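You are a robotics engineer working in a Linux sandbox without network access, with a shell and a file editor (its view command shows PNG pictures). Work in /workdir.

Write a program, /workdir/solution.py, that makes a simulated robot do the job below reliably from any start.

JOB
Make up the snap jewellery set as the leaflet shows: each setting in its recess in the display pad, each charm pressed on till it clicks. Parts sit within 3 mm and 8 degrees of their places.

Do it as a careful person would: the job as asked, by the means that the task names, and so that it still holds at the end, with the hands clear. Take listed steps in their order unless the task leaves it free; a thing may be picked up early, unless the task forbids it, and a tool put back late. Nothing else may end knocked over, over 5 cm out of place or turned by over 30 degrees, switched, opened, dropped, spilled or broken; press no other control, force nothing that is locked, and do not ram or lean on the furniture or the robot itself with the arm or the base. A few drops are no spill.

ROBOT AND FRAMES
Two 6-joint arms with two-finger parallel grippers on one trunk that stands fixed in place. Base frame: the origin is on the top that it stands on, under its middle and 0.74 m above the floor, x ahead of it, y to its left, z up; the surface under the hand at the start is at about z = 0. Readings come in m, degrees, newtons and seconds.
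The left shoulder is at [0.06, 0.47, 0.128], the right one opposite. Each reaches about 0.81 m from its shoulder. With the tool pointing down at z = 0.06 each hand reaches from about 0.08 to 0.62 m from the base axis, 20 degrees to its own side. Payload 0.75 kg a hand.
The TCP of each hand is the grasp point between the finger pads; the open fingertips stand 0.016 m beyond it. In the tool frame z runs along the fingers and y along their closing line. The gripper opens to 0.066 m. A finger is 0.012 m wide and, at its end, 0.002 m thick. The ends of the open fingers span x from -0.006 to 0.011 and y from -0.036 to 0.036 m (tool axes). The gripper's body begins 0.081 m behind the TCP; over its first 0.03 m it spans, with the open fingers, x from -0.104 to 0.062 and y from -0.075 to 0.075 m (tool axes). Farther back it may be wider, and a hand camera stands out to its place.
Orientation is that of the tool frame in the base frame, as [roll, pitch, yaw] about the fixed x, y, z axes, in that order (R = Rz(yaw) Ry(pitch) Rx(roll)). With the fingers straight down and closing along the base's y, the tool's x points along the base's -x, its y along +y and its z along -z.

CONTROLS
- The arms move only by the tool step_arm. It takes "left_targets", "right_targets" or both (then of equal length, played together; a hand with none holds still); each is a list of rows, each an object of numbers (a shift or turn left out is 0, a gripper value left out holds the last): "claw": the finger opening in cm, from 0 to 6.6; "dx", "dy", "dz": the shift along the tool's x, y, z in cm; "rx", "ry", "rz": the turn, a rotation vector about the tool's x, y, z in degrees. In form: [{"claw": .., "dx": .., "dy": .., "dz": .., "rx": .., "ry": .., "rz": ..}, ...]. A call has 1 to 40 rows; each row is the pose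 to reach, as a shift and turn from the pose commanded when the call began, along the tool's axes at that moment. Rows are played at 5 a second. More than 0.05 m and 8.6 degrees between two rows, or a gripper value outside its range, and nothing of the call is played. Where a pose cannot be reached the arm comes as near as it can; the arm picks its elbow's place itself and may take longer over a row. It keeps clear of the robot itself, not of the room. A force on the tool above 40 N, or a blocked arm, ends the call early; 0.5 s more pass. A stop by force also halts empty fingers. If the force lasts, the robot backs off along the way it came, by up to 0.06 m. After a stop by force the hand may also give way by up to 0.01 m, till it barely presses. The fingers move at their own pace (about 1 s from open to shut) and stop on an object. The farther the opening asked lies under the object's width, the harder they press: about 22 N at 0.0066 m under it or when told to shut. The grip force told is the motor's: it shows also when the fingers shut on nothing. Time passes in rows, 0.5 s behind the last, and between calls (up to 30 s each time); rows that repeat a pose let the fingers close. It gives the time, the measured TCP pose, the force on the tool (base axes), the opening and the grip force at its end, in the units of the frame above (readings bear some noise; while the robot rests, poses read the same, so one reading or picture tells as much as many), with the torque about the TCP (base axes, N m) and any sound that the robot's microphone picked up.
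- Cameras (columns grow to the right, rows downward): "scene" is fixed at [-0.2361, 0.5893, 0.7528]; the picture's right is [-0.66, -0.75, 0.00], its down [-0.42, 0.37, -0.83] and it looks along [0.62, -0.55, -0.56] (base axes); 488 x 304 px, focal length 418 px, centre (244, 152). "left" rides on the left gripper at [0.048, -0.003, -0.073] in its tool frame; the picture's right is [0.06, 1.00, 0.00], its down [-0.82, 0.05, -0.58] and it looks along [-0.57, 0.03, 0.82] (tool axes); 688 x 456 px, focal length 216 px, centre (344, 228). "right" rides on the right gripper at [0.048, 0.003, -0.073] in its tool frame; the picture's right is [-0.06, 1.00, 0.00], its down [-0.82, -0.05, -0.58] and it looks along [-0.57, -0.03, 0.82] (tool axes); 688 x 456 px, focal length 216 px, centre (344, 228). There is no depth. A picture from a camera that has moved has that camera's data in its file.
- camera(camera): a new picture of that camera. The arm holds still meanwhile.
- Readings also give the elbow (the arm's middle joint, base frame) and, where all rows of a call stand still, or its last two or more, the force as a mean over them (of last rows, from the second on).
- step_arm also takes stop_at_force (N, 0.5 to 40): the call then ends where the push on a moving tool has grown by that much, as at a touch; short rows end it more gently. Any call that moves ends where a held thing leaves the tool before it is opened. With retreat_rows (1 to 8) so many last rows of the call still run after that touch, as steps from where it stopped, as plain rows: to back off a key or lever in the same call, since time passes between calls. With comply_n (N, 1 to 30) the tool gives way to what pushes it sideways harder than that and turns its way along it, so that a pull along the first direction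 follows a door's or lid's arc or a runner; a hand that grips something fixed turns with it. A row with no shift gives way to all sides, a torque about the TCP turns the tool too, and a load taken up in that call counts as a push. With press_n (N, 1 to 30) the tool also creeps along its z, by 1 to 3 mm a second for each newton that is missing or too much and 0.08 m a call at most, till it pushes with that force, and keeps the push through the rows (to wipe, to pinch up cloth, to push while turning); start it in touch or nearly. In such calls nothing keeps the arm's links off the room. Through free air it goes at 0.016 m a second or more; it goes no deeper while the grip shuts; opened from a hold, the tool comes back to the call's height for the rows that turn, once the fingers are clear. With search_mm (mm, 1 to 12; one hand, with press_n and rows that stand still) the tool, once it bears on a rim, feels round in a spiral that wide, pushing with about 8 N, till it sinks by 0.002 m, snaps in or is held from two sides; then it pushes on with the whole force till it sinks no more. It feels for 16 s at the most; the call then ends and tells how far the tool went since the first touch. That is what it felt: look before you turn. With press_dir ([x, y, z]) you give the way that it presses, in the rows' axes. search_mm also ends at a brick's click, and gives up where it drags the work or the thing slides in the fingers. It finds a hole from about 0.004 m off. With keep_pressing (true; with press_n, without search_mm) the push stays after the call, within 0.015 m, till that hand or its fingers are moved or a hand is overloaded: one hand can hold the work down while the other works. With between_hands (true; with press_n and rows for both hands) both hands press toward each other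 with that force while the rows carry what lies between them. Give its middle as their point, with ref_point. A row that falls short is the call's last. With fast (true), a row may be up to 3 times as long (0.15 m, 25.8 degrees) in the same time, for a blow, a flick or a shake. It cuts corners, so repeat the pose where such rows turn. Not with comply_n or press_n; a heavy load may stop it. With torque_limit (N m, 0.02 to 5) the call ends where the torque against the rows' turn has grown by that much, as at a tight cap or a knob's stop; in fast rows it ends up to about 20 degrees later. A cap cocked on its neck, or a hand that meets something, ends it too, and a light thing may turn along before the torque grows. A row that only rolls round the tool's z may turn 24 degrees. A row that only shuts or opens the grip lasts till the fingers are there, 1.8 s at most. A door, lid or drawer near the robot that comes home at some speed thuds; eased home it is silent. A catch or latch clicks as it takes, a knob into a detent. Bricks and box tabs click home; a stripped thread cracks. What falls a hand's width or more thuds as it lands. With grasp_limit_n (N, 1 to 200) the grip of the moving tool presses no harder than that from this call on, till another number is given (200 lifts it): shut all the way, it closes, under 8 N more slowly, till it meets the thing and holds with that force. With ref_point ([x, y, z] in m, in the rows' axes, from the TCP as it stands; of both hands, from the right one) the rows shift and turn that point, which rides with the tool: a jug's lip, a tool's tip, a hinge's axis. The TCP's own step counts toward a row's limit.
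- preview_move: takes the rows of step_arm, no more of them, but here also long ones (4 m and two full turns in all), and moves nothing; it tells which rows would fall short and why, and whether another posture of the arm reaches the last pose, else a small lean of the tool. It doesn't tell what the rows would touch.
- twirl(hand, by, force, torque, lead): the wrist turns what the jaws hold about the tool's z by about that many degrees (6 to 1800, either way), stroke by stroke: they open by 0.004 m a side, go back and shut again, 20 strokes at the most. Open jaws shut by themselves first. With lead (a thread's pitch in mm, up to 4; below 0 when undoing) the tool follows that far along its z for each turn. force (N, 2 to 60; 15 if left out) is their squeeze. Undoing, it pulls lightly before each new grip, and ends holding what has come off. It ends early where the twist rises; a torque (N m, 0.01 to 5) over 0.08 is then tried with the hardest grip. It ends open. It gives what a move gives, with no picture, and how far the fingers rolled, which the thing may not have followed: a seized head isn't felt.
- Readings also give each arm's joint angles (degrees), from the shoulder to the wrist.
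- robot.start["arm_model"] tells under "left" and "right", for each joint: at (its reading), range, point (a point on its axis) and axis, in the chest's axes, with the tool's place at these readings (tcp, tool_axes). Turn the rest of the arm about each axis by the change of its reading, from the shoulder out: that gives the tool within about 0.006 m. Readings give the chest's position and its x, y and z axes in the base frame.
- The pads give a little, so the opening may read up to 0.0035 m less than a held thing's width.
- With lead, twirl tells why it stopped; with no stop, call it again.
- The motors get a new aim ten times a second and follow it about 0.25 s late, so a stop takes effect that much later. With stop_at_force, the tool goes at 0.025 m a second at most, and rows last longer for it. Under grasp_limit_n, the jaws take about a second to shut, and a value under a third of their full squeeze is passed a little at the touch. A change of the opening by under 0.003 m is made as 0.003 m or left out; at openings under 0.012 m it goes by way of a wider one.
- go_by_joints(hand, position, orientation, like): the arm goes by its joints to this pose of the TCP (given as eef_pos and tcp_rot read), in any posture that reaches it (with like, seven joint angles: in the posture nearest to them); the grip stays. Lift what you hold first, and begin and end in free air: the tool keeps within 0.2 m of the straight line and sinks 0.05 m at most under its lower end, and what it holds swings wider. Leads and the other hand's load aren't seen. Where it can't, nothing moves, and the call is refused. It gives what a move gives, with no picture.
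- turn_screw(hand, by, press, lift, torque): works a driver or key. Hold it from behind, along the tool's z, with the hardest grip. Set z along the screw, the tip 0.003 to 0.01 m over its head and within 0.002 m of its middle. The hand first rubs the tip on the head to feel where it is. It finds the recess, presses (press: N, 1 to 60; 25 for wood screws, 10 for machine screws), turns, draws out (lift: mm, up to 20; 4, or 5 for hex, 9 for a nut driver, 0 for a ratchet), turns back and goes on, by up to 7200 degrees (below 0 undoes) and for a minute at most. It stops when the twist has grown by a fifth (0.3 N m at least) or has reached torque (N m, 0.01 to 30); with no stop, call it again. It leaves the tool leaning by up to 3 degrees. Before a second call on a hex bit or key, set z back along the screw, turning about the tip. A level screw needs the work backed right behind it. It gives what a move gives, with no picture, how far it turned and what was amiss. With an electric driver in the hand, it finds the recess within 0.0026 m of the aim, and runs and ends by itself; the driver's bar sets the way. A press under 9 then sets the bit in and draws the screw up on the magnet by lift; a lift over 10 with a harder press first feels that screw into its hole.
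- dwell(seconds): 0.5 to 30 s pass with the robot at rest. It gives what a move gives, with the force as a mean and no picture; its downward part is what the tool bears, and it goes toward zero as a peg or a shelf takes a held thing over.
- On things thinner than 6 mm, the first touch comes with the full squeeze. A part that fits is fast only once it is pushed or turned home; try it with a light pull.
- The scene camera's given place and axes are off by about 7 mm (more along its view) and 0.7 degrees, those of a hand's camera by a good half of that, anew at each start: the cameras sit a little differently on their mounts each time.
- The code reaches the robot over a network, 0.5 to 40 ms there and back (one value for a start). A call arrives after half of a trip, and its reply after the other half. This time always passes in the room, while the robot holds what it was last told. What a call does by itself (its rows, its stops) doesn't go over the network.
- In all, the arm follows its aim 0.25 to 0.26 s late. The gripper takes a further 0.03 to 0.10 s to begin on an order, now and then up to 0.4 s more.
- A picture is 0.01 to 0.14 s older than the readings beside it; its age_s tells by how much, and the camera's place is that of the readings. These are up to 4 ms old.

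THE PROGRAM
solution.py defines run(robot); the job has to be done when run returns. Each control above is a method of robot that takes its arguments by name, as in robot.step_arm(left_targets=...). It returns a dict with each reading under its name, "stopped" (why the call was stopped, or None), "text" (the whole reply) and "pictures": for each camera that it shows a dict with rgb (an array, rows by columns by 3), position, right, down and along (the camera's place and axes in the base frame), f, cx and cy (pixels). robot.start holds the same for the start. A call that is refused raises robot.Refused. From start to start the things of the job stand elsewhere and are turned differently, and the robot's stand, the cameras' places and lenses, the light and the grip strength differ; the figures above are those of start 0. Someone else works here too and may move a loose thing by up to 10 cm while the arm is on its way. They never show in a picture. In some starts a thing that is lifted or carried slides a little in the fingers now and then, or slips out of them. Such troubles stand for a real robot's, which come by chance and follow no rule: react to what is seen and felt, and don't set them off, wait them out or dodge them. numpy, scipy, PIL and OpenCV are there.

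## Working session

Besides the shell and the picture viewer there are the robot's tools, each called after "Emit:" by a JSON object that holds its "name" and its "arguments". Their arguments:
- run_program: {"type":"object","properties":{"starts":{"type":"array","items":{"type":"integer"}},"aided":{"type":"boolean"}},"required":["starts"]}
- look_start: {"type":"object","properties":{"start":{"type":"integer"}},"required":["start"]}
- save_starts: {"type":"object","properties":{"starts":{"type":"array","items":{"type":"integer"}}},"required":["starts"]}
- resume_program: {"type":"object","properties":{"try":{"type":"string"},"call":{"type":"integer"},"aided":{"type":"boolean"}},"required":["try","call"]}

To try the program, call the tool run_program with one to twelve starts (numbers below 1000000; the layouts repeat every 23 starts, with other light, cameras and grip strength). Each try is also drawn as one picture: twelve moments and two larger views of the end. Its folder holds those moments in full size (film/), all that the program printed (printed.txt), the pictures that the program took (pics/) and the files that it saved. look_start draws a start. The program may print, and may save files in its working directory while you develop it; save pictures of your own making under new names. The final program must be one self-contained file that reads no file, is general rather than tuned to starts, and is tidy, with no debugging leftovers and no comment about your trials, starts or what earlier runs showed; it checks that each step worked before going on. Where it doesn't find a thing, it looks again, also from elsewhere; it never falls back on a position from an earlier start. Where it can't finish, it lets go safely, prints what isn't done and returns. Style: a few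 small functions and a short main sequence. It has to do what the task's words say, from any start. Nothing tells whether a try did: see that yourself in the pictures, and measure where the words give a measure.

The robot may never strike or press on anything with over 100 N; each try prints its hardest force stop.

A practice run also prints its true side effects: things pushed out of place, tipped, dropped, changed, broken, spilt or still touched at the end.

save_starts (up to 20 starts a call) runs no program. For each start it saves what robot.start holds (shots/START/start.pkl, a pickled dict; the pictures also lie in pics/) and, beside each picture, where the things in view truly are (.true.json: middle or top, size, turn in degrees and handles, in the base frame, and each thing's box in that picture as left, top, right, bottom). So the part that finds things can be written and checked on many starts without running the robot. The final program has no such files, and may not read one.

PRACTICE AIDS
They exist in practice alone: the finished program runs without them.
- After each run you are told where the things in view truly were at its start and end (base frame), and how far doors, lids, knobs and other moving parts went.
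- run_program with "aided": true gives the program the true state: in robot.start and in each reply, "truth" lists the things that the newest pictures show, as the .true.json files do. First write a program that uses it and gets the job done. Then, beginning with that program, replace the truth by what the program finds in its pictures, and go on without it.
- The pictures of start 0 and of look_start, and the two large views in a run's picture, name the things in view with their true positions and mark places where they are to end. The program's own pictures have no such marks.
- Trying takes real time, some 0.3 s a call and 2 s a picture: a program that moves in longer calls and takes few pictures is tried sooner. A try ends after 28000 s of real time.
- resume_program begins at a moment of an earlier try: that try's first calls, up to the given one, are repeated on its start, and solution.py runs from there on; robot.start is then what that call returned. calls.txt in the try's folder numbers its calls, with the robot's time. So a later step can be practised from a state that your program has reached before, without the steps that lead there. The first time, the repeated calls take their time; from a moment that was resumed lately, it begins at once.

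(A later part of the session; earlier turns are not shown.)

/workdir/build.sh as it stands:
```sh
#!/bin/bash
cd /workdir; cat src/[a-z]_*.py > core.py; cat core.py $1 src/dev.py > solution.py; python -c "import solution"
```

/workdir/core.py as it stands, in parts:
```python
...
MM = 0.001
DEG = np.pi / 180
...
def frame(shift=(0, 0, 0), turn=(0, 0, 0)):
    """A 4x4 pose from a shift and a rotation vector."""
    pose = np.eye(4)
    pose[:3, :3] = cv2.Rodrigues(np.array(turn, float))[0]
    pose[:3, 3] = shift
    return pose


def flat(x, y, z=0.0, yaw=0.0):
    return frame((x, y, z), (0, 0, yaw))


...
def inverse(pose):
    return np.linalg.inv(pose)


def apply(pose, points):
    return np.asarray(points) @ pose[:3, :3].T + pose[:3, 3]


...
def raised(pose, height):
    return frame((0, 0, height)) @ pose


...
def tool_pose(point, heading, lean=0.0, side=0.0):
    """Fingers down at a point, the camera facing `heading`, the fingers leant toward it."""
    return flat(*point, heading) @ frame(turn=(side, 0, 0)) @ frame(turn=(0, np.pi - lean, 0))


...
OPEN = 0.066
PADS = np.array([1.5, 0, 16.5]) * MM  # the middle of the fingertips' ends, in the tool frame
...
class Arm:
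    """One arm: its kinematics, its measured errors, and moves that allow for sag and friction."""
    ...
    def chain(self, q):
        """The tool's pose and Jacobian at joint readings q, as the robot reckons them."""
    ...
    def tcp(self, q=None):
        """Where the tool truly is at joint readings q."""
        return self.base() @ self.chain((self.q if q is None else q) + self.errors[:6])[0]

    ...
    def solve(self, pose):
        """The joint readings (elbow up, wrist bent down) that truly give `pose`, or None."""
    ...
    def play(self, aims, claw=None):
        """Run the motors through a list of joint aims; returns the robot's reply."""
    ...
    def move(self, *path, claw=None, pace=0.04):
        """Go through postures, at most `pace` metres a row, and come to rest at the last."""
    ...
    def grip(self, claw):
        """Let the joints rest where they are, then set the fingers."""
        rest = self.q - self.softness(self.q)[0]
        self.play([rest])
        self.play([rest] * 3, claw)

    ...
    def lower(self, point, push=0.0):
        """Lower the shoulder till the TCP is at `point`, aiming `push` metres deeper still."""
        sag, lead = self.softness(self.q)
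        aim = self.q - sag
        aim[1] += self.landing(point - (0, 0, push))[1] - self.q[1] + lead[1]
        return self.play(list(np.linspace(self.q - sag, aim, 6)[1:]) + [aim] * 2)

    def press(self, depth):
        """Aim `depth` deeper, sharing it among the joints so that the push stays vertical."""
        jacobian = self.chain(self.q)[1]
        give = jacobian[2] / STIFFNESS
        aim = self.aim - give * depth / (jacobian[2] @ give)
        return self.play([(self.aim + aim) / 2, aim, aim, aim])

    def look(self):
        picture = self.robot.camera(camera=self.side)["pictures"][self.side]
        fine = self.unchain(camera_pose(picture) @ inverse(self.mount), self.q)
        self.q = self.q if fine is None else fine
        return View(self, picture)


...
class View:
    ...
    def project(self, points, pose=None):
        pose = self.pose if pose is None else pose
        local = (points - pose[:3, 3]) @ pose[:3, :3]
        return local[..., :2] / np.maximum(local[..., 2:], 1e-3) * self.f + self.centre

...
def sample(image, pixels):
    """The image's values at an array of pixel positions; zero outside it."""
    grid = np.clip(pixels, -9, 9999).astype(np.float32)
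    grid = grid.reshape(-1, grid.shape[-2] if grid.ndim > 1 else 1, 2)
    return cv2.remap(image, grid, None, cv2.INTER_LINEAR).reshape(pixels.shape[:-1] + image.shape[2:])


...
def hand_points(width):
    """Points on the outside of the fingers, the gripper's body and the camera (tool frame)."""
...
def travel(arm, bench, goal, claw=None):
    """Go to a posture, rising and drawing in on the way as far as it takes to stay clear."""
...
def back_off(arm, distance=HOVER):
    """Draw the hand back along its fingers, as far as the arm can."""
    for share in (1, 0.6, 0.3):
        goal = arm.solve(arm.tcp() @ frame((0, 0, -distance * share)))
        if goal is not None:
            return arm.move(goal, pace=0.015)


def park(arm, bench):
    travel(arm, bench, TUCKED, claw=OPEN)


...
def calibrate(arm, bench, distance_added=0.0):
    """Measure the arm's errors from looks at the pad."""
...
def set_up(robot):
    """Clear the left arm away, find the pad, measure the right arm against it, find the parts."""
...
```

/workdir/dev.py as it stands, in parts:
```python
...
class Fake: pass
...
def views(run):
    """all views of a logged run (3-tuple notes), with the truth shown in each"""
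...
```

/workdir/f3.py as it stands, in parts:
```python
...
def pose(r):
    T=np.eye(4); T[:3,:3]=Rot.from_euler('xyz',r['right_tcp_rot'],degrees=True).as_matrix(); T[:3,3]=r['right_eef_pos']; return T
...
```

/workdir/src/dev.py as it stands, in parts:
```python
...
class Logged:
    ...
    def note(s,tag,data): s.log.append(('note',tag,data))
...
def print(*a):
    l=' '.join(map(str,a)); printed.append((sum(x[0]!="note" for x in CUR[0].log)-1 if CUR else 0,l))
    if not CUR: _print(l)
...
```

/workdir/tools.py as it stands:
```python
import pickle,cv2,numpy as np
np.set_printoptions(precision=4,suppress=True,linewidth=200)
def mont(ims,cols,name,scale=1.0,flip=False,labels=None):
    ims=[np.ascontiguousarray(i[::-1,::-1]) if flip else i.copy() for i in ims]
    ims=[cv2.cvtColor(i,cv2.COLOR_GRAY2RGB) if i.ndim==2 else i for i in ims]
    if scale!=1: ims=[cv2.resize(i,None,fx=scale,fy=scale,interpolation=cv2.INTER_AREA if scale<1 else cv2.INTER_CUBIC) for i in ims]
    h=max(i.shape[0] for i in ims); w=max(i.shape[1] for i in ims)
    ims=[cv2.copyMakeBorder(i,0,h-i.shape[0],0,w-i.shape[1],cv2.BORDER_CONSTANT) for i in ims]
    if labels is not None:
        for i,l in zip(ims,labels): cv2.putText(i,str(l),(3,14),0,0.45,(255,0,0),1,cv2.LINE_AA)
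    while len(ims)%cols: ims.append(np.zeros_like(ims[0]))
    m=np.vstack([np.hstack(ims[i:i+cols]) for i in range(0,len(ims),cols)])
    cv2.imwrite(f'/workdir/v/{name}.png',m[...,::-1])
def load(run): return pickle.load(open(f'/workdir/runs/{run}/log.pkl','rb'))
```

```bash
cd /workdir && cat x_phys.py; cat runs/010_start0/printed.txt | cut -c1-260 | head -60; cat > t24.py <<'EOF'
from dev import *
np.set_printoptions(precision=2,floatmode='fixed',sign=' ')
for run in('013_start0','013_start1'):
    L=load(run); out=[l[2] for l in L if l[1]=='fine'][0]; r0=Fake(); r0.start=L[0][2]; A=Arm(r0,'right')
    for var,goal,rec in out:
        P,J=A.chain(goal); d=rec[7][0]-rec[6][0]
        v=J[:3]@d; s=J[:3,1]; v=v-s*v[2]/s[2]; v=flat(0,0,0,-goal[0])[:3,:3]@v
        print(var,v[:2]/MM,d/DEG,(rec[6][0]-rec[6][1])/DEG)
EOF
python t24.py
```

```text
def say(arm,tag,r,point):
    print('   ',tag,((arm.tcp()[:3,3]-point)*1000).round(1),'F',r['right_contact_force'],r['right_grip_force'],r['stopped'] or '',[l for l in r['text'].split('\n') if not l.startswith(('left','right','chest','clock'))] or '')
    return 'click' in r['text']
def run(robot):
    arms,bench=set_up(robot); R=arms[0]; robot.note('calib',(R.errors,bench.pad))
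    print([(t.kind,round(float(t.score),2)) for t in bench.loose])
    for rec in LEAFLET[1:3]:
        seat_setting(R,bench,fetch(arms,bench,rec[0]),rec)
    k=0
    for rec,setting in zip(LEAFLET[1:3],bench.mounted[:]):
        for colour,x,y in rec[2]:
            t=fetch(arms,bench,colour); off=[(0,0),(1,0),(0,1.5),(-1.5,0),(2.5,0),(0,-2.5)][k]; k+=1
            heading=0
            t.held=t.held@flat(0,0,0,yaw_of(inverse(t.held))+np.pi)
            def goal(): return level(setting.pose@flat(x*MM,y*MM),FELT-RECESS_DEPTH+PLATE)@flat(0,0,0,heading-yaw_of(setting.pose))@inverse(t.held)
            travel(R,bench,R.solve(raised(goal(),0.04)@frame((-0.025,0,0))),t); v=R.look(); track_pad(v,bench); h0=t.held; check_hold(v,t)
            p=sight(v,setting,setting.pose,(MM,MM,1e-5,1e-5,1e-5,.02)); print('   held',((t.held-h0)[:3,3]/MM).round(1),(t.held[:3,3]/MM).round(1),'set',None if p is None else ((p-setting.pose)[:2,3]/MM).round(1))
            if p is not None: setting.pose=p
            G=goal(); P=G[:3,3].copy(); G[:2,3]+=np.array(off)*MM
            R.line_up(G,9*MM,0.45*MM); r=R.lower(G[:3,3],2*MM); c=say(R,'down',r,P)
            if R.tcp()[2,3]-P[2]>2*MM and k>4:
                r=robot.step_arm(right_targets=[{}]*3,press_n=12,search_mm=4); R.read(r); R.anchored=False; c=say(R,'search',r,P)
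            for i in range(5):
                if c: break
                c=say(R,'push',R.press(4*MM),P)
            R.look(); t.pose=goal()@t.held; bench.mounted.append(t); bench.wanted[colour]-=1
            R.grip(0.027); back_off(R,0.025)
            if not R.anchored: R.anchor()
            if not c:
                R.grip(0); G=tool_pose(t.pose[:3,3]+(0,0,CHARM_TOP),0)@frame(-PADS); R.line_up(G,8*MM,1*MM); c=say(R,'top',R.lower(G[:3,3],2*MM),G[:3,3])
                for i in range(7):
                    if c: break
                    r=R.press(4*MM); c=say(R,'push',r,G[:3,3])
                    if r['right_contact_force'][2]>31: break
                R.grip(0)
            back_off(R,0.04)
    look_from(R,bench,[viewpoint(R,bench,bench.pad[:3,3],0.12)])
long pendant
  lineup [[-3.2, -0.2], [-1.8, -0.6], [0.7, 0.6]]
  down [0.3 0.9 1.1] F [-1.0, -4.1, 3.4] w 0.0432 0.0  []
  shut [-0.1  1.2  1.2] F [-1.7, -3.8, 2.9] w 0.0276 21.5  []
  lift [-1.1  0.9 47.3] F [0.2, 0.4, -1.6] w 0.0276 21.4  []
  lineup [[1.0, 0.4], [-1.4, -0.1], [-0.9, 0.7], [-0.7, 0.7], [-1.2, -1.2], [1.0, 0.1]]
  down [-0.2  1.   3.2] F [-4.3, -3.3, 8.9] w 0.0276 21.2  []
  press [-0.   1.1  3.3] F [-2.6, -3.5, 10.4] w 0.0276 21.5  []
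  relax [-0.3  0.9  3.7] F [-0.3, 0.1, -1.8] w 0.0276 21.5  []
  open [0.3 1.5 3.8] F [0.5, -0.3, 0.1] w 0.0376 0.1  []
pink snap charm
  lineup [[0.7, 0.2]]
  down [ 0.3 -1.3 -0.6] F [-1.4, -2.2, 0.7] w 0.0316 0.0  []
  shut [-0.2 -1.4 -1.6] F [-1.2, -2.2, 0.4] w 0.0172 17.5  []
  lift [ 1.2  0.7 51. ] F [0.7, 0.0, -1.0] w 0.0172 17.1  []
  lineup [[2.0, -0.2], [-0.2, -0.9], [-0.1, 1.2], [0.1, -0.4], [0.1, -0.6], [0.1, 1.2]]
  down [1.  0.5 6.2] F [-3.4, -4.9, 12.8] w 0.0172 16.7  []
  push0 [1.6 0.4 5.3] F [-1.6, -3.4, 13.9] w 0.0172 17.3  []
  push1 [ 0.5 -0.1 -0.7] F [-0.7, -0.1, 5.6] w 0.0172 17.4  []
  push2 [ 0.   0.1 -1.4] F [0.3, 1.7, 7.7] w 0.0172 18.2  []
  push3 [ 0.   0.1 -1.6] F [0.1, -0.7, 14.3] w 0.0172 17.6  []
  push4 [ 0.   0.1 -1.7] F [0.9, 0.6, 17.9] w 0.0172 16.4  []
  push5 [-0.1  0.1 -1.7] F [1.0, 2.2, 19.9] w 0.0172 17.4  []
  push6 [-0.1  0.  -1.8] F [2.2, 1.8, 25.2] w 0.0172 17.7  []
  push7 [-0.1 -0.1 -1.8] F [1.9, 3.2, 25.7] w 0.0172 17.5  []
  relax [-0.2  0.1 -1.3] F [0.1, 0.5, 0.7] w 0.0172 17.5  []
  open [-0.1 -0.  -1.1] F [1.5, 0.7, -1.3] w 0.026 0.0  []
pink snap charm
  lineup [[0.8, 0.7], [0.4, -1.2], [1.1, -1.3], [0.4, 1.5], [0.3, -1.2], [0.3, -1.1]]
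  down [ 1.2 -1.   0.2] F [-0.2, -1.4, 0.6] w 0.032 0.1  []
  shut [ 1.3 -0.6  0.3] F [0.1, -1.1, 1.0] w 0.0172 15.9  []
  lift [ 0.1  0.  53. ] F [0.2, -0.2, -1.0] w 0.0172 15.9  []
  lineup [[1.2, -1.8], [1.3, -0.4], [-1.0, 0.4], [0.4, 0.4], [0.4, 0.3], [0.4, -1.6]]
  down [-1.1  1.1  3.8] F [-2.7, -2.1, 4.0] w 0.0172 15.9  []
  push0 [-1.1  1.1  3.8] F [-1.4, -0.6, 7.2] w 0.0172 15.6  []
  push1 [-0.9  1.3  3.4] F [-0.9, -0.4, 10.1] w 0.0172 16.3  []
  push2 [-0.7  1.4  2.9] F [-1.6, 0.3, 12.5] w 0.0172 16.4  []
  push3 [-0.7  1.3  2.3] F [0.3, 1.0, 15.1] w 0.0172 16.3  []
  push4 [-1.3  1.1 -2.3] F [0.8, 2.9, 13.4] w 0.0176 16.6  []
  push5 [-1.6  1.1 -2.9] F [1.1, 1.9, 16.2] w 0.0172 16.3  []
  push6 [-1.6  1.  -3. ] F [1.6, 2.7, 17.9] w 0.0172 16.1  []
  push7 [-1.6  1.  -3.1] F [2.1, 1.9, 20.4] w 0.0172 16.2  []
  relax [-1.8  1.2 -2.8] F [0.5, 0.6, 0.3] w 0.0172 16.5  []
  open [-1.1  0.4 -2.5] F [0.4, -0.3, -0.9] w 0.0264 0.0  []
green snap charm
  lineup [[1.3, -0.1], [0.7, -1.5], [-0.9, -0.9], [-0.1, 0.5]]
  down [-0.  -0.4  0.3] F [-0.9, -1.6, 1.4] w 0.032 0.0  []
  shut [0.2 0.3 0.1] F [1.1, -0.3, 0.7] w 0.0172 15.9  []
  lift [ 0.   1.1 51.4] F [0.2, -0.1, -2.3] w 0.0172 15.7  []
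  lineup [[-0.2, -0.2]]
  down [0.8 0.7 4.4] F [-1.8, -1.0, 6.0] w 0.0172 15.7  []
  push0 [0.9 0.7 4.3] F [-0.7, -0.3, 8.7] w 0.0172 16.2  []
  push1 [1.3 0.5 3.4] F [1.3, 0.9, 10.7] w 0.0172 15.6  []
  push2 [1.7 0.4 2.2] F [0.5, 0.3, 12.0] w 0.0172 16.0  []
  push3 [1.8 0.5 1.2] F [2.1, 0.4, 13.7] w 0.0172 15.7  []
  push4 [ 1.   0.5 -0.9] F [2.5, 2.1, 14.8] w 0.0168 15.9  []
  push5 [ 0.3  0.5 -2.8] F [4.0, 1.9, 13.8] w 0.0168 14.8  []
  push6 [ 0.1  0.5 -2.9] F [3.5, 2.7, 19.7] w 0.0168 15.4  []
  push7 [ 0.   0.4 -2.9] F [3.1, 3.7, 20.8] w 0.0168 15.6  []
  relax [-0.3  0.6 -2.4] F [-0.7, -0.2, -1.1] w 0.0168 15.2  []
0 [-0.11 -0.13] [-0.02 -0.73  0.09 -0.00 -0.08 -0.01] [ 0.19  0.87  0.34  0.11 -0.14 -0.48]
1 [ 0.44  0.08] [-0.00 -0.67  0.03  0.03 -0.17 -0.01] [ 0.00  0.63  0.35 -0.25  0.05  0.24]
2 [-0.86  0.41] [-0.01 -0.51  0.18  0.16 -0.03 -0.39] [ 0.05  0.51  0.30 -0.43 -0.22  0.58]
3 [-0.79  0.57] [ 0.06 -0.31 -0.12  0.04  0.40 -0.06] [-0.36  0.61  0.61  0.08 -0.44  0.18]
0 [-0.37 -0.25] [-0.04 -0.36 -0.00 -0.01  0.11 -0.16] [ 0.14  0.52  0.43  0.05  0.02  0.27]
1 [ 0.41  0.17] [ 0.01 -0.51  0.01  0.03 -0.13  0.00] [ 0.10  0.57  0.58 -0.09  0.04  0.31]
2 [-1.00 -1.17] [-0.01 -0.48  0.07 -0.32  0.20 -0.04] [ 0.18  0.72  0.68  0.23 -0.44  0.34]
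3 [ 0.06  1.24] [ 0.01 -0.46 -0.07  0.34  0.07  0.01] [-0.26  0.64  0.59 -0.27 -0.18 -0.04]
0 [ 1.30  0.15] [-0.00 -0.56  0.02  0.05 -0.40  0.07] [-0.16  0.67  0.43 -0.15  0.25 -0.38]
1 [-1.42  0.08] [ 0.05 -0.16  0.01 -0.07  0.38  0.05] [-0.10  0.44  0.54 -0.22 -0.56  0.33]
2 [-0.02  0.08] [ 0.02 -0.53  0.02 -0.04 -0.02 -0.16] [-0.01  0.74  0.51  0.24 -0.16  0.26]
3 [-0.42  0.70] [ 0.25 -0.44  0.04 -0.40  0.07  0.02] [-0.47  0.65  0.48  0.25 -0.15  0.10]
0 [-0.74 -0.17] [-0.07 -0.53  0.02  0.10  0.19 -0.12] [ 0.23  0.54  0.61 -0.19 -0.28  0.39]
1 [-1.05  1.21] [ 0.00 -0.84  0.06  0.37  0.22 -0.06] [ 0.12  0.73  0.54 -0.29 -0.50  0.49]
2 [ 0.09 -0.15] [-0.00  0.03 -0.05 -0.03  0.04 -0.19] [-0.03  0.58  0.83 -0.10 -0.09  0.40]
3 [ 1.19 -0.08] [-0.05 -0.30 -0.03  0.08 -0.30 -0.11] [ 0.37  0.43  0.42 -0.30  0.00  0.48]
0 [-0.63  0.19] [ 0.03 -0.78  0.28 -0.03 -0.22 -0.15] [-0.11  0.74  0.34  0.10  0.12  0.38]
1 [ 1.01  0.13] [ 0.05 -0.67  0.02 -0.09 -0.32  0.07] [ 0.12  0.82  0.62  0.14 -0.04 -0.26]
2 [-0.36 -0.04] [-0.00 -0.74  0.41 -0.00 -0.44  0.01] [-0.16  0.75  0.45 -0.08  0.07 -0.19]
3 [ 0.62 -0.58] [-0.14 -0.58  0.15  0.20 -0.36  0.17] [ 0.34  0.73  0.71 -0.32  0.01 -0.34]
0 [ 0.50 -1.19] [ 0.01 -0.52  0.07 -0.40 -0.24  0.19] [-0.14  0.55  0.45  0.37 -0.01 -0.44]
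1 [-1.41  0.30] [ 0.00 -0.19 -0.05  0.10  0.48 -0.01] [-0.12  0.54  0.64  0.13 -0.37 -0.27]
2 [-0.51 -1.03] [-0.01 -0.17 -0.11 -0.30  0.31  0.04] [-0.08  0.46  0.64  0.27 -0.43 -0.25]
3 [-0.52  0.13] [-0.02 -0.66  0.01  0.08  0.14 -0.26] [ 0.31  0.55  0.56 -0.09 -0.31  0.42]
0 [-0.32 -0.44] [-0.06 -0.49  0.03  0.03  0.04 -0.05] [ 0.33  0.69  0.40  0.01 -0.08 -0.14]
1 [-0.14 -0.02] [ 0.00 -0.61  0.03 -0.01 -0.01  0.11] [ 0.05  0.57  0.37  0.24 -0.19 -0.42]
2 [-0.28 -0.14] [-0.01 -0.10 -0.10 -0.02  0.23 -0.00] [ 0.14  0.49  0.37  0.11 -0.09 -0.59]
3 [-0.37  0.39] [ 0.04 -0.62  0.14  0.03 -0.09 -0.07] [-0.53  0.71  0.33  0.36 -0.03 -0.32]
0 [-1.03  0.23] [-0.02 -0.59  0.11  0.11  0.13 -0.09] [-0.15  0.51  0.28 -0.17 -0.29  0.34]
1 [-0.09  0.05] [ 0.00 -0.51  0.10  0.01 -0.13  0.40] [-0.03  0.63  0.31 -0.19  0.22 -0.18]
2 [-0.83 -0.10] [-0.01 -0.35 -0.04 -0.01  0.28 -0.01] [-0.17  0.72  0.53 -0.07 -0.29 -0.00]
3 [ 1.53 -0.43] [-0.08 -0.74  0.10  0.05 -0.57 -0.20] [ 0.44  0.71  0.39 -0.22  0.12  0.37]
0 [ 0.08 -0.36] [-0.04 -0.61  0.04 -0.02 -0.08 -0.13] [ 0.12  0.68  0.49  0.05 -0.11  0.15]
1 [ 2.18 -0.36] [-0.02 -0.60  0.05 -0.05 -0.69 -0.11] [-0.21  0.54  0.42  0.20  0.28  0.35]
2 [-0.54  0.51] [ 0.01 -0.46 -0.01  0.13  0.17 -0.42] [-0.04  0.71  0.47 -0.15 -0.46  0.39]
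3 [-0.61 -0.17] [-0.03 -0.63  0.04  0.02  0.12  0.06] [-0.42  0.67  0.50  0.22 -0.42 -0.38]
0 [ 0.16 -0.06] [ 0.00 -0.55  0.01 -0.02 -0.06  0.50] [-0.06  0.56  0.39 -0.13 -0.21 -0.47]
1 [ 1.14 -0.28] [-0.03 -0.56  0.04 -0.00 -0.38 -0.05] [-0.03  0.64  0.33  0.14  0.05  0.12]
2 [-0.75 -0.02] [ 0.02 -0.48  0.09 -0.06  0.11  0.04] [-0.22  0.74  0.39  0.20 -0.27 -0.37]
3 [-0.47 -0.11] [-0.03 -0.52  0.06  0.02  0.05  0.05] [-0.55  0.54  0.33  0.22 -0.09 -0.50]
0 [-1.57  0.20] [ 0.03 -0.28  0.14 -0.00  0.25 -0.05] [-0.30  0.61  0.34  0.27 -0.26 -0.48]
1 [ 0.47 -0.07] [ 0.01 -0.34 -0.09 -0.04 -0.03  0.12] [ 0.05  0.70  0.58  0.36  0.01 -0.39]
2 [ 1.13 -0.08] [-0.03 -0.50  0.12  0.04 -0.48  0.17] [ 0.02  0.73  0.35  0.23  0.27 -0.47]
3 [-0.90  0.08] [ 0.06 -0.39  0.02 -0.12  0.23  0.17] [-0.47  0.74  0.43  0.17 -0.09 -0.40]
0 [ 0.11  0.01] [-0.02 -0.31 -0.04  0.04  0.03 -0.00] [-0.28  0.56  0.44  0.06 -0.12 -0.08]
1 [-0.02  0.06] [ 0.04 -0.49 -0.08 -0.07  0.13  0.29] [-0.02  0.64  0.48  0.24 -0.36 -0.60]
2 [-1.02  0.01] [ 0.00 -0.44 -0.03  0.01  0.33  0.02] [-0.31  0.59  0.47 -0.03 -0.38  0.29]
3 [-0.66 -1.30] [-0.02 -0.62 -0.07 -0.39  0.29 -0.03] [ 0.11  0.65  0.48  0.45 -0.49 -0.04]
```

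```bash
cd /workdir && cat > x_tips.py <<'EOF'
def touch(robot,arm,p,head):
    G=tool_pose(p,head)@frame(-PADS); q=arm.solve(raised(G,0.03))
    if q is None: return
    travel(arm,robot.bench,q,claw=0); arm.move(arm.solve(raised(G,0.008)),pace=0.015); out=[]
    arm.lower(G[:3,3],push=3*MM)
    for k in range(3):
        out.append((round(float((arm.tcp()-G)[2,3]/MM),1),arm.push)); arm.press(3*MM)
    arm.grip(0); out.append((round(float((arm.tcp()-G)[2,3]/MM),1),arm.push))
    print('!!! touch',arm.side,np.round(p,2),out); back_off(arm,0.04)
def run(robot):
    global survey
    survey=lambda *a:None
    (R,L),bench=set_up(robot); robot.bench=bench
    for p,h in(((0,0,0),0),((0,0.09,0),2),((-0.02,-0.095,0),-1)): touch(robot,R,apply(bench.pad,p),h)
    park(R,bench); calibrate(L,bench,0.05); robot.note('calibL',L.errors)
    for p,h in(((0,0.09,0),-1),((-0.075,0.095,0),-1)): touch(robot,L,apply(bench.pad,p),h)
    y=bench.pad[1,3]+0.19
    travel(L,bench,L.solve(tool_pose((0.3,y+0.1,0.17),-np.pi/2,35*DEG)),claw=OPEN)
    for head in (0,45,90):
        q=R.solve(tool_pose((0.3,y-0.06,0.15),head*DEG))
        R.move(q,claw=0.03); R.play([R.aim]*4); robot.note('rq',R.q); L.look()
EOF
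./build.sh x_tips.py
```

```text
(no output)
```

Emit:
{"name": "run_program", "arguments": {"starts": [2,5,6,8]}}

```text
start 2: the program ran to its end; ended at 124 s after 75 calls; force stops 0; side effects: none; picture: runs/014_start2/film.png
truly, at the start (base frame, m): hair slide middle [0.532, 0.068, 0.006], turned -177.0 degrees; long pendant middle [0.142, -0.077, 0.006], turned -2.0 degrees; heart brooch middle [0.393, 0.014, 0.006], turned -145.0 degrees; drop earring middle [0.477, 0.157, 0.006], turned 3.0 degrees; drop earring middle [0.503, -0.238, 0.006], turned -22.0 degrees; pink snap charm middle [0.236, -0.261, 0.006], turned -91.0 degrees; white snap charm middle [0.353, -0.352, 0.006], turned 50.0 degrees; blue snap charm middle [0.441, -0.336, 0.006], turned -165.0 degrees; pink snap charm middle [0.495, -0.095, 0.006], turned -9.0 degrees; green snap charm middle [0.256, -0.025, 0.006], turned -102.0 degrees; white snap charm middle [0.451, -0.454, 0.006], turned 174.0 degrees; pink snap charm middle [0.298, -0.36, 0.006], turned -57.0 degrees; blue snap charm middle [0.511, -0.543, 0.006], turned 66.0 degrees; green snap charm middle [0.478, -0.363, 0.006], turned 96.0 degrees; white snap charm middle [0.251, -0.115, 0.006], turned -154.0 degrees; yellow snap charm middle [0.173, -0.233, 0.006], turned 80.0 degrees
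truly, at the end (base frame, m): hair slide middle [0.532, 0.068, 0.006], turned -177.0 degrees; long pendant middle [0.142, -0.077, 0.006], turned -2.0 degrees; heart brooch middle [0.393, 0.014, 0.006], turned -145.0 degrees; drop earring middle [0.477, 0.157, 0.006], turned 3.0 degrees; drop earring middle [0.503, -0.238, 0.006], turned -22.0 degrees; pink snap charm middle [0.236, -0.261, 0.006], turned -91.0 degrees; blue snap charm middle [0.441, -0.336, 0.006], turned -165.0 degrees; pink snap charm middle [0.495, -0.095, 0.006], turned -9.0 degrees; green snap charm middle [0.256, -0.025, 0.006], turned -102.0 degrees; white snap charm middle [0.451, -0.454, 0.006], turned 174.0 degrees; pink snap charm middle [0.298, -0.36, 0.006], turned -57.0 degrees; blue snap charm middle [0.511, -0.543, 0.006], turned 66.0 degrees; green snap charm middle [0.478, -0.363, 0.006], turned 96.0 degrees; white snap charm middle [0.251, -0.115, 0.006], turned -154.0 degrees; yellow snap charm middle [0.173, -0.233, 0.006], turned 80.0 degrees; yellow snap charm middle [0.179, -0.337, 0.006], turned 94.0 degrees
31 !!! touch right [ 0.37 -0.18  0.02] [(-1.8, 3.0), (-1.9, 6.6), (-1.9, 10.6), (-1.7, 0.1)]
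40 !!! touch right [ 0.37 -0.09  0.02] [(1.1, 5.9), (1.1, 7.9), (1.0, 11.2), (1.2, 2.3)]
49 !!! touch right [ 0.35 -0.28  0.02] [(1.1, 7.7), (1.0, 14.4), (1.0, 16.9), (1.3, -0.6)]
real 166 cpu 19 calls 101

start 5: the program ran to its end; ended at 119 s after 74 calls; force stops 0; side effects: none; picture: runs/014_start5/film.png
truly, at the start (base frame, m): hair slide middle [0.491, 0.028, 0.006], turned -102.0 degrees; long pendant middle [0.382, -0.006, 0.006], turned 175.0 degrees; heart brooch middle [0.233, -0.114, 0.006], turned -121.0 degrees; drop earring middle [0.188, -0.019, 0.006], turned 70.0 degrees; drop earring middle [0.32, 0.011, 0.006], turned 113.0 degrees; pink snap charm middle [0.347, -0.539, 0.006], turned 153.0 degrees; white snap charm middle [0.186, -0.346, 0.006], turned -85.0 degrees; blue snap charm middle [0.272, -0.545, 0.006], turned -153.0 degrees; pink snap charm middle [0.28, -0.381, 0.006], turned -170.0 degrees; green snap charm middle [0.377, -0.382, 0.006], turned -82.0 degrees; white snap charm middle [0.219, -0.281, 0.006], turned -130.0 degrees; pink snap charm middle [0.353, -0.42, 0.006], turned 127.0 degrees; blue snap charm middle [0.539, -0.445, 0.006], turned 165.0 degrees; green snap charm middle [0.387, -0.468, 0.006], turned 59.0 degrees; white snap charm middle [0.488, -0.163, 0.006], turned -2.0 degrees; yellow snap charm middle [0.197, -0.215, 0.006], turned 138.0 degrees
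truly, at the end (base frame, m): hair slide middle [0.491, 0.028, 0.006], turned -102.0 degrees; long pendant middle [0.382, -0.006, 0.006], turned 175.0 degrees; heart brooch middle [0.233, -0.114, 0.006], turned -121.0 degrees; drop earring middle [0.188, -0.019, 0.006], turned 70.0 degrees; drop earring middle [0.32, 0.011, 0.006], turned 113.0 degrees; white snap charm middle [0.186, -0.346, 0.006], turned -85.0 degrees; pink snap charm middle [0.28, -0.381, 0.006], turned -170.0 degrees; green snap charm middle [0.377, -0.382, 0.006], turned -82.0 degrees; white snap charm middle [0.219, -0.281, 0.006], turned -130.0 degrees; blue snap charm middle [0.539, -0.445, 0.006], turned 165.0 degrees; white snap charm middle [0.488, -0.163, 0.006], turned -2.0 degrees; yellow snap charm middle [0.197, -0.215, 0.006], turned 138.0 degrees; short wall middle [0.29, 0.159, 0.024], turned -90.0 degrees; short wall middle [0.32, 0.159, 0.024], turned -90.0 degrees; long wall middle [0.35, 0.159, 0.024], turned -90.0 degrees; wall rack middle [0.335, 0.159, 0.008], turned -90.0 degrees
29 !!! touch right [ 0.38 -0.21  0.02] [(-1.9, 0.8), (-1.9, 9.1), (-1.9, 11.6), (-2.0, 1.6)]
38 !!! touch right [ 0.38 -0.12  0.02] [(1.0, 6.5), (1.0, 7.0), (1.1, 8.9), (0.9, 1.4)]
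47 !!! touch right [ 0.36 -0.31  0.02] [(1.1, 7.5), (1.2, 13.8), (1.2, 16.3), (1.0, -0.4)]
real 162 cpu 19 calls 100

start 6: the program ran to its end; ended at 120 s after 74 calls; force stops 0; side effects: none; picture: runs/014_start6/film.png
truly, at the start (base frame, m): hair slide middle [0.472, 0.029, 0.006], turned -66.0 degrees; long pendant middle [0.26, 0.021, 0.006], turned -2.0 degrees; heart brooch middle [0.355, 0.025, 0.006], turned 26.0 degrees; drop earring middle [0.186, -0.227, 0.006], turned 56.0 degrees; drop earring middle [0.215, -0.31, 0.006], turned -70.0 degrees; pink snap charm middle [0.249, -0.139, 0.006], turned -17.0 degrees; white snap charm middle [0.398, -0.346, 0.006], turned 153.0 degrees; blue snap charm middle [0.455, -0.569, 0.006], turned 36.0 degrees; pink snap charm middle [0.42, -0.407, 0.006], turned -30.0 degrees; green snap charm middle [0.088, -0.311, 0.006], turned -96.0 degrees; white snap charm middle [0.59, -0.479, 0.006], turned -42.0 degrees; blue snap charm middle [0.499, -0.165, 0.006], turned 166.0 degrees; white snap charm middle [0.317, -0.4, 0.006], turned -180.0 degrees; yellow snap charm middle [0.373, -0.448, 0.006], turned 52.0 degrees; moulding base plate middle [0.375, 0.374, 0.033], turned -90.0 degrees; mould box leaflet middle [0.639, 0.374, 0.133], turned -90.0 degrees
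truly, at the end (base frame, m): hair slide middle [0.472, 0.029, 0.006], turned -66.0 degrees; long pendant middle [0.26, 0.021, 0.006], turned -2.0 degrees; heart brooch middle [0.355, 0.025, 0.006], turned 26.0 degrees; drop earring middle [0.186, -0.227, 0.006], turned 56.0 degrees; drop earring middle [0.215, -0.31, 0.006], turned -70.0 degrees; pink snap charm middle [0.249, -0.139, 0.006], turned -17.0 degrees; pink snap charm middle [0.42, -0.407, 0.006], turned -30.0 degrees; green snap charm middle [0.088, -0.311, 0.006], turned -96.0 degrees; pink snap charm middle [0.483, -0.356, 0.006], turned 68.0 degrees; blue snap charm middle [0.499, -0.165, 0.006], turned 166.0 degrees; white snap charm middle [0.317, -0.4, 0.006], turned -180.0 degrees; short wall middle [0.32, 0.159, 0.024], turned -90.0 degrees; short wall middle [0.29, 0.159, 0.024], turned -90.0 degrees; long wall middle [0.35, 0.159, 0.024], turned -90.0 degrees; long wall middle [0.38, 0.159, 0.024], turned -90.0 degrees; wall rack middle [0.335, 0.159, 0.008], turned -90.0 degrees
29 !!! touch right [ 0.37 -0.18  0.02] [(-2.1, 3.4), (-2.2, 5.7), (-2.2, 12.2), (-2.1, 0.1)]
38 !!! touch right [ 0.37 -0.09  0.02] [(1.0, 6.8), (1.0, 6.4), (1.0, 8.9), (1.1, -0.3)]
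47 !!! touch right [ 0.35 -0.28  0.02] [(0.7, 8.5), (0.7, 11.8), (0.7, 15.9), (0.9, 0.1)]
real 166 cpu 19 calls 100

start 8: the program ran to its end; ended at 116 s after 70 calls; force stops 0; side effects: none; picture: runs/014_start8/film.png
truly, at the start (base frame, m): hair slide middle [0.434, 0.065, 0.006], turned 175.0 degrees; long pendant middle [0.331, -0.004, 0.006], turned -89.0 degrees; heart brooch middle [0.26, -0.072, 0.006], turned -22.0 degrees; drop earring middle [0.079, -0.043, 0.006], turned 38.0 degrees; drop earring middle [0.104, -0.211, 0.006], turned -148.0 degrees; pink snap charm middle [0.13, -0.356, 0.006], turned 80.0 degrees; white snap charm middle [0.396, -0.212, 0.006], turned 55.0 degrees; blue snap charm middle [0.313, -0.483, 0.006], turned -154.0 degrees; pink snap charm middle [-0.022, -0.31, 0.006], turned 45.0 degrees; green snap charm middle [0.292, -0.387, 0.006], turned 163.0 degrees; white snap charm middle [0.353, -0.38, 0.006], turned 93.0 degrees; pink snap charm middle [0.207, -0.481, 0.006], turned 15.0 degrees; blue snap charm middle [0.337, -0.533, 0.006], turned 119.0 degrees; green snap charm middle [0.533, -0.541, 0.006], turned -165.0 degrees; white snap charm middle [0.395, -0.549, 0.006], turned 50.0 degrees; yellow snap charm middle [0.383, -0.42, 0.006], turned 164.0 degrees
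truly, at the end (base frame, m): hair slide middle [0.434, 0.065, 0.006], turned 175.0 degrees; long pendant middle [0.331, -0.004, 0.006], turned -89.0 degrees; heart brooch middle [0.26, -0.072, 0.006], turned -22.0 degrees; drop earring middle [0.079, -0.043, 0.006], turned 38.0 degrees; drop earring middle [0.104, -0.211, 0.006], turned -148.0 degrees; pink snap charm middle [0.13, -0.356, 0.006], turned 80.0 degrees; white snap charm middle [0.396, -0.212, 0.006], turned 55.0 degrees; pink snap charm middle [-0.022, -0.31, 0.006], turned 45.0 degrees; yellow snap charm middle [0.383, -0.42, 0.006], turned 164.0 degrees; yellow snap charm middle [0.328, -0.098, 0.006], turned -3.0 degrees; corner post middle [0.338, 0.079, 0.022], turned 0.0 degrees; long wall middle [0.28, 0.109, 0.024], turned -90.0 degrees; long wall middle [0.25, 0.109, 0.024], turned -90.0 degrees; corner post middle [0.338, 0.134, 0.022], turned 0.0 degrees; short wall middle [0.22, 0.109, 0.024], turned -90.0 degrees; wall rack middle [0.235, 0.109, 0.008], turned -90.0 degrees
29 !!! touch right [ 0.27 -0.24  0.02] [(-2.1, 2.7), (-2.2, 9.9), (-2.2, 12.4), (-2.1, -0.3)]
38 !!! touch right [ 0.27 -0.15  0.02] [(0.8, 6.5), (0.8, 11.9), (0.7, 14.9), (0.9, -0.1)]
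47 !!! touch right [ 0.25 -0.33  0.02] [(0.7, 11.5), (0.7, 18.6), (0.7, 25.9), (0.9, 0.3)]
real 161 cpu 18 calls 94
```

```bash
cd /workdir && cat runs/014_start*/printed.txt | grep -i calib; cat > t25.py <<'EOF'
from dev import *
np.set_printoptions(precision=2,floatmode='fixed',sign=' ')
for s in (2,5,6,8):
    L=load(f'014_start{s}'); e=[l[2] for l in L if l[1]=='calib'][0][0]; el=[l[2] for l in L if l[1]=='calibL'][0]
    for x in(e,el): print(s,x[:6]/DEG,x[6:9]/MM,x[9:12]/DEG,x[12:15]/MM,x[15:]/DEG)
L=load('014_start2'); P=[l[2]['pictures']['left']['rgb'] for l in L if l[0]=='camera' and l[1]['camera']=='left'][-3:]
mont([(255*(p[0:260,150:540]/255)**0.5).astype(np.uint8) for p in P],2,'a',scale=1.8)
EOF
python t25.py
```

```text
2 [ 0.28 -0.07 -0.26 -1.05  1.06  1.66] [ 4.19 -1.66 -0.96] [-0.05  0.02 -0.04] [ 1.72  5.32 -1.98] [-0.12 -0.12  0.02]
2 [-1.65 -0.02 -0.59  3.82  0.34  1.36] [-0.03 -1.73 -1.95] [ 0.14  0.01 -0.03] [-5.88  3.03 -4.65] [-0.15 -0.13  0.12]
5 [-1.13  0.01 -0.61  2.48 -2.67  2.09] [-0.14 -0.73  0.21] [-0.15  0.04  0.09] [-10.37 -24.42  -0.12] [ 0.03  0.08 -0.10]
5 [-0.04 -0.38 -0.01 -1.13 -1.92  2.64] [-3.04  2.21 -2.68] [ 0.09  0.39  0.27] [ -7.74 -27.41  -4.20] [ 0.14  0.08  0.01]
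6 [ 0.81  0.03 -0.17 -2.09 -0.01  3.03] [ 0.76 -0.35 -2.88] [-0.17  0.18  0.19] [-8.20  4.59 -3.23] [-0.23 -0.24  0.03]
6 [ 0.93 -0.34 -0.01 -4.05  1.05  0.12] [-0.03 -0.95  0.61] [ 0.06 -0.12 -0.09] [-9.61 -3.69 -7.78] [-0.04 -0.01 -0.04]
8 [ 0.09 -0.06 -0.40  0.08  0.27 -1.77] [ 1.88  2.13  4.20] [-0.28  0.29  0.11] [-7.15 -1.64 -0.23] [-0.01  0.09 -0.01]
8 [ 0.47  0.08  0.13 -1.64 -1.88  1.26] [-3.96  1.70  1.21] [-0.17 -0.43 -0.25] [-12.10  -0.93  -1.48] [ 0.17 -0.36 -0.00]
```

View /workdir/v/a.png

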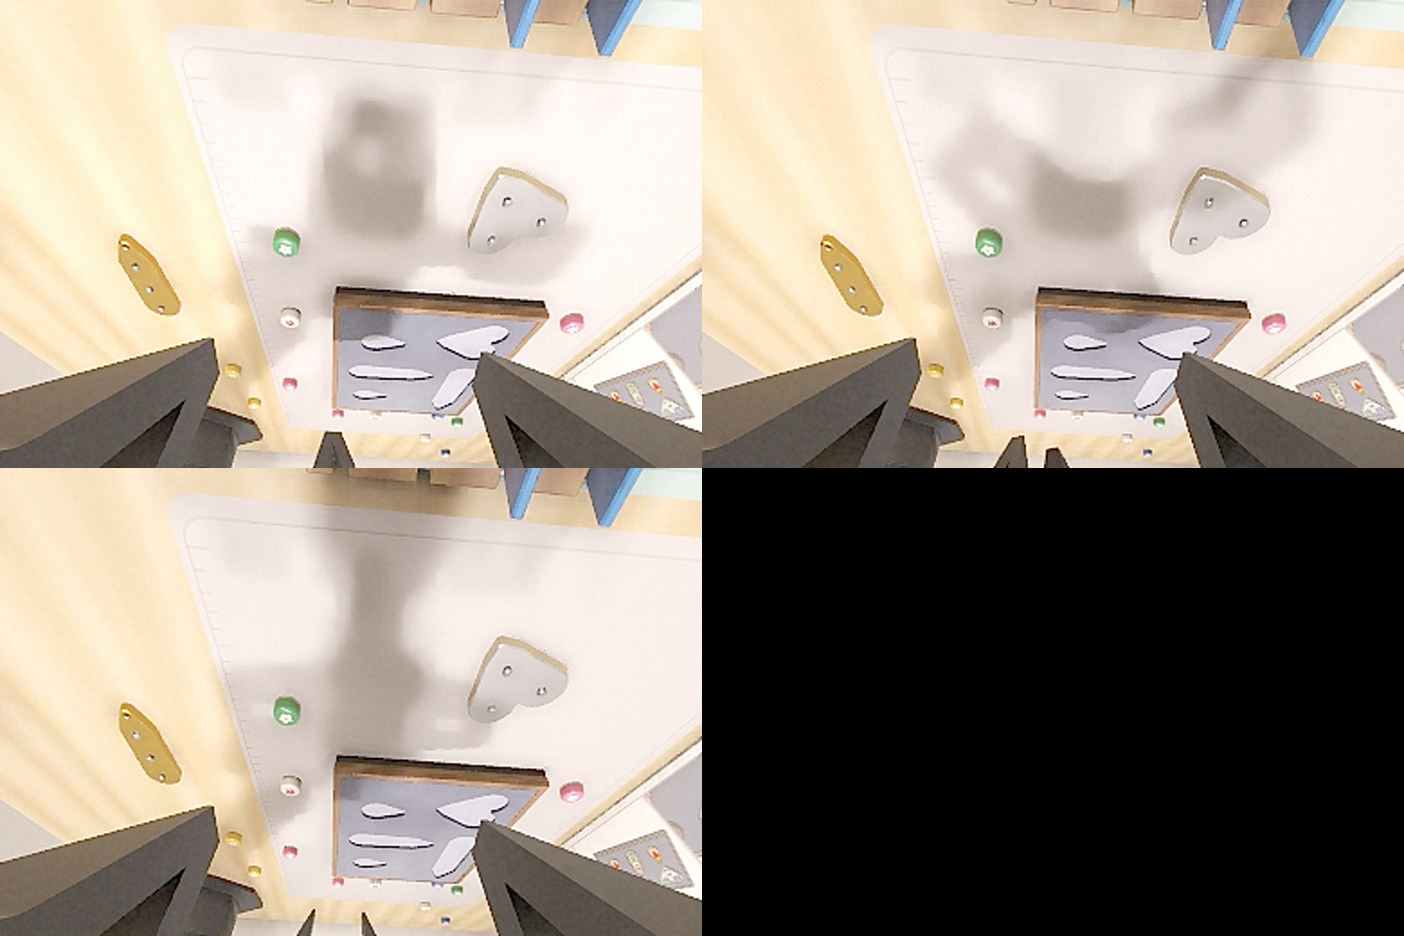

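```bash
cd /workdir && cat > t25.py <<'EOF'
from dev import *
np.set_printoptions(precision=2,floatmode='fixed',sign=' ')
ims=[]
for s in (2,6):
    L=load(f'014_start{s}'); r=Fake(); r.start=L[0][2]; R=Arm(r,'right'); R.errors=[l[2] for l in L if l[1]=='calib'][0][0]
    V=views(f'014_start{s}')[0][-3:]; Q=[l[2] for l in L if l[1]=='rq']
    for v,q in zip(V,Q):
        im=cv2.resize((255*(v.rgb/255)**0.5).astype(np.uint8),None,fx=3,fy=3,interpolation=cv2.INTER_CUBIC)
        for p in v.project(apply(R.tcp(q),hand_points(0.03))): cv2.circle(im,tuple(((p+.5)*3-.5).round().astype(int)),2,(255,0,0),-1)
        ims.append(im[660:1360,780:1280])
mont(ims,3,'a')
EOF
python t25.py
```

```text
(no output)
```

View /workdir/v/a.png

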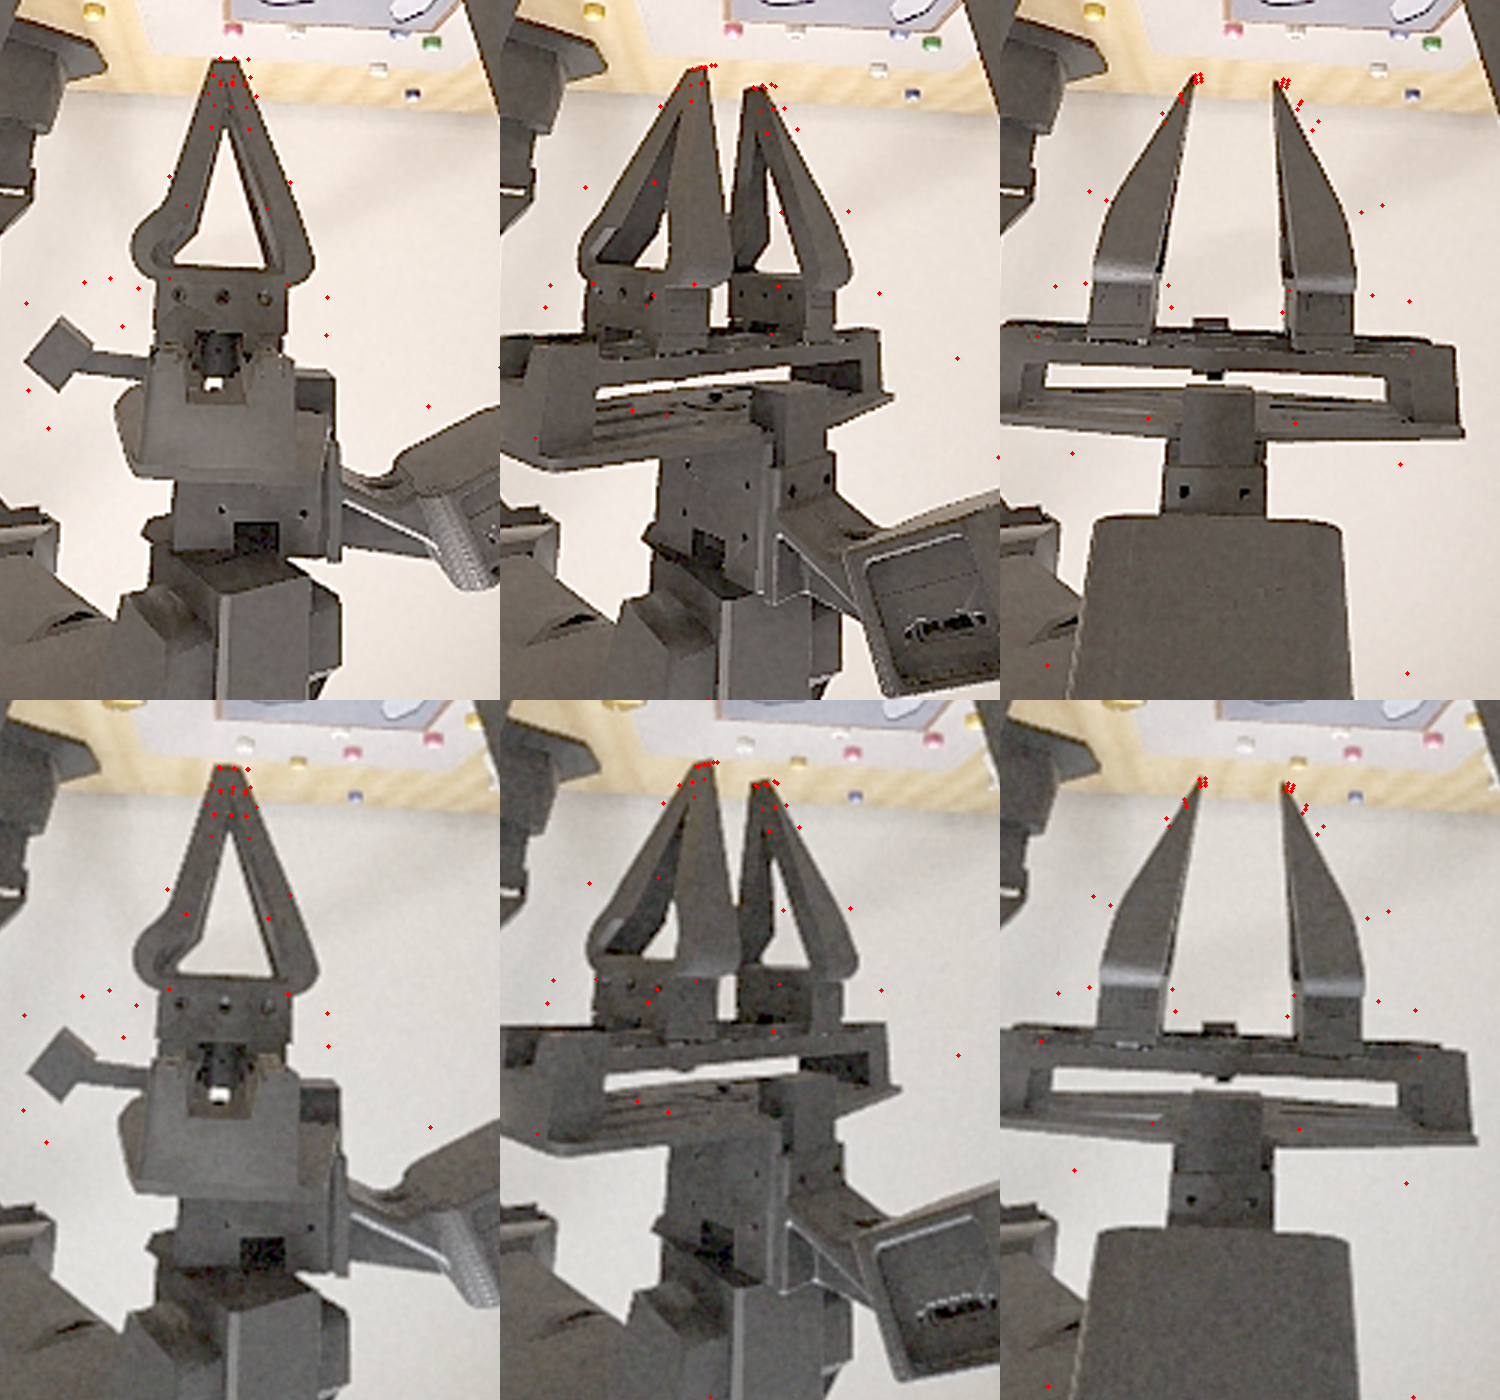

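```bash
cd /workdir && cat > t26.py <<'EOF'
from dev import *
ims=[]
for s in (6,):
    L=load(f'014_start{s}'); r=Fake(); r.start=L[0][2]; R=Arm(r,'right'); R.errors=[l[2] for l in L if l[1]=='calib'][0][0]
    V=views(f'014_start{s}')[0][-3:]; Q=[l[2] for l in L if l[1]=='rq']
    for v,q,ax in((V[0],Q[0],0),(V[2],Q[2],1)):
        T=R.tcp(q); print(apply(inverse(T),v.pose[:3,3]),[l[2]['right_grip_width'] for l in L if l[0]=='step_arm'][-1])
        a,z=np.meshgrid(np.arange(-90,90,.25),np.arange(25,-150,-.25)); P=np.zeros(a.shape+(3,)); P[...,ax]=a; P[...,2]=z
        side=np.sign(apply(inverse(T),v.pose[:3,3])[1-ax])
        P[...,1-ax]=side*(15+0.3*np.clip(16-z,0,70) if ax==0 else 4+0.3*np.clip(16-z,0,70))
        im=(255*(sample(v.rgb,v.project(apply(T,P*MM)))/255)**.5).astype(np.uint8)
        for x in range(-80,90,10):
            for y in range(20,-150,-10): cv2.drawMarker(im,((x+90)*4,(25-y)*4),(255,0,0) if x and y else (0,0,255),0,5)
        ims.append(im)
mont(ims,2,'a')
EOF
python t26.py
```

```text
[ 0.0027  0.2397 -0.049 ] 0.03
[-0.242   0.0059 -0.0491] 0.03
```

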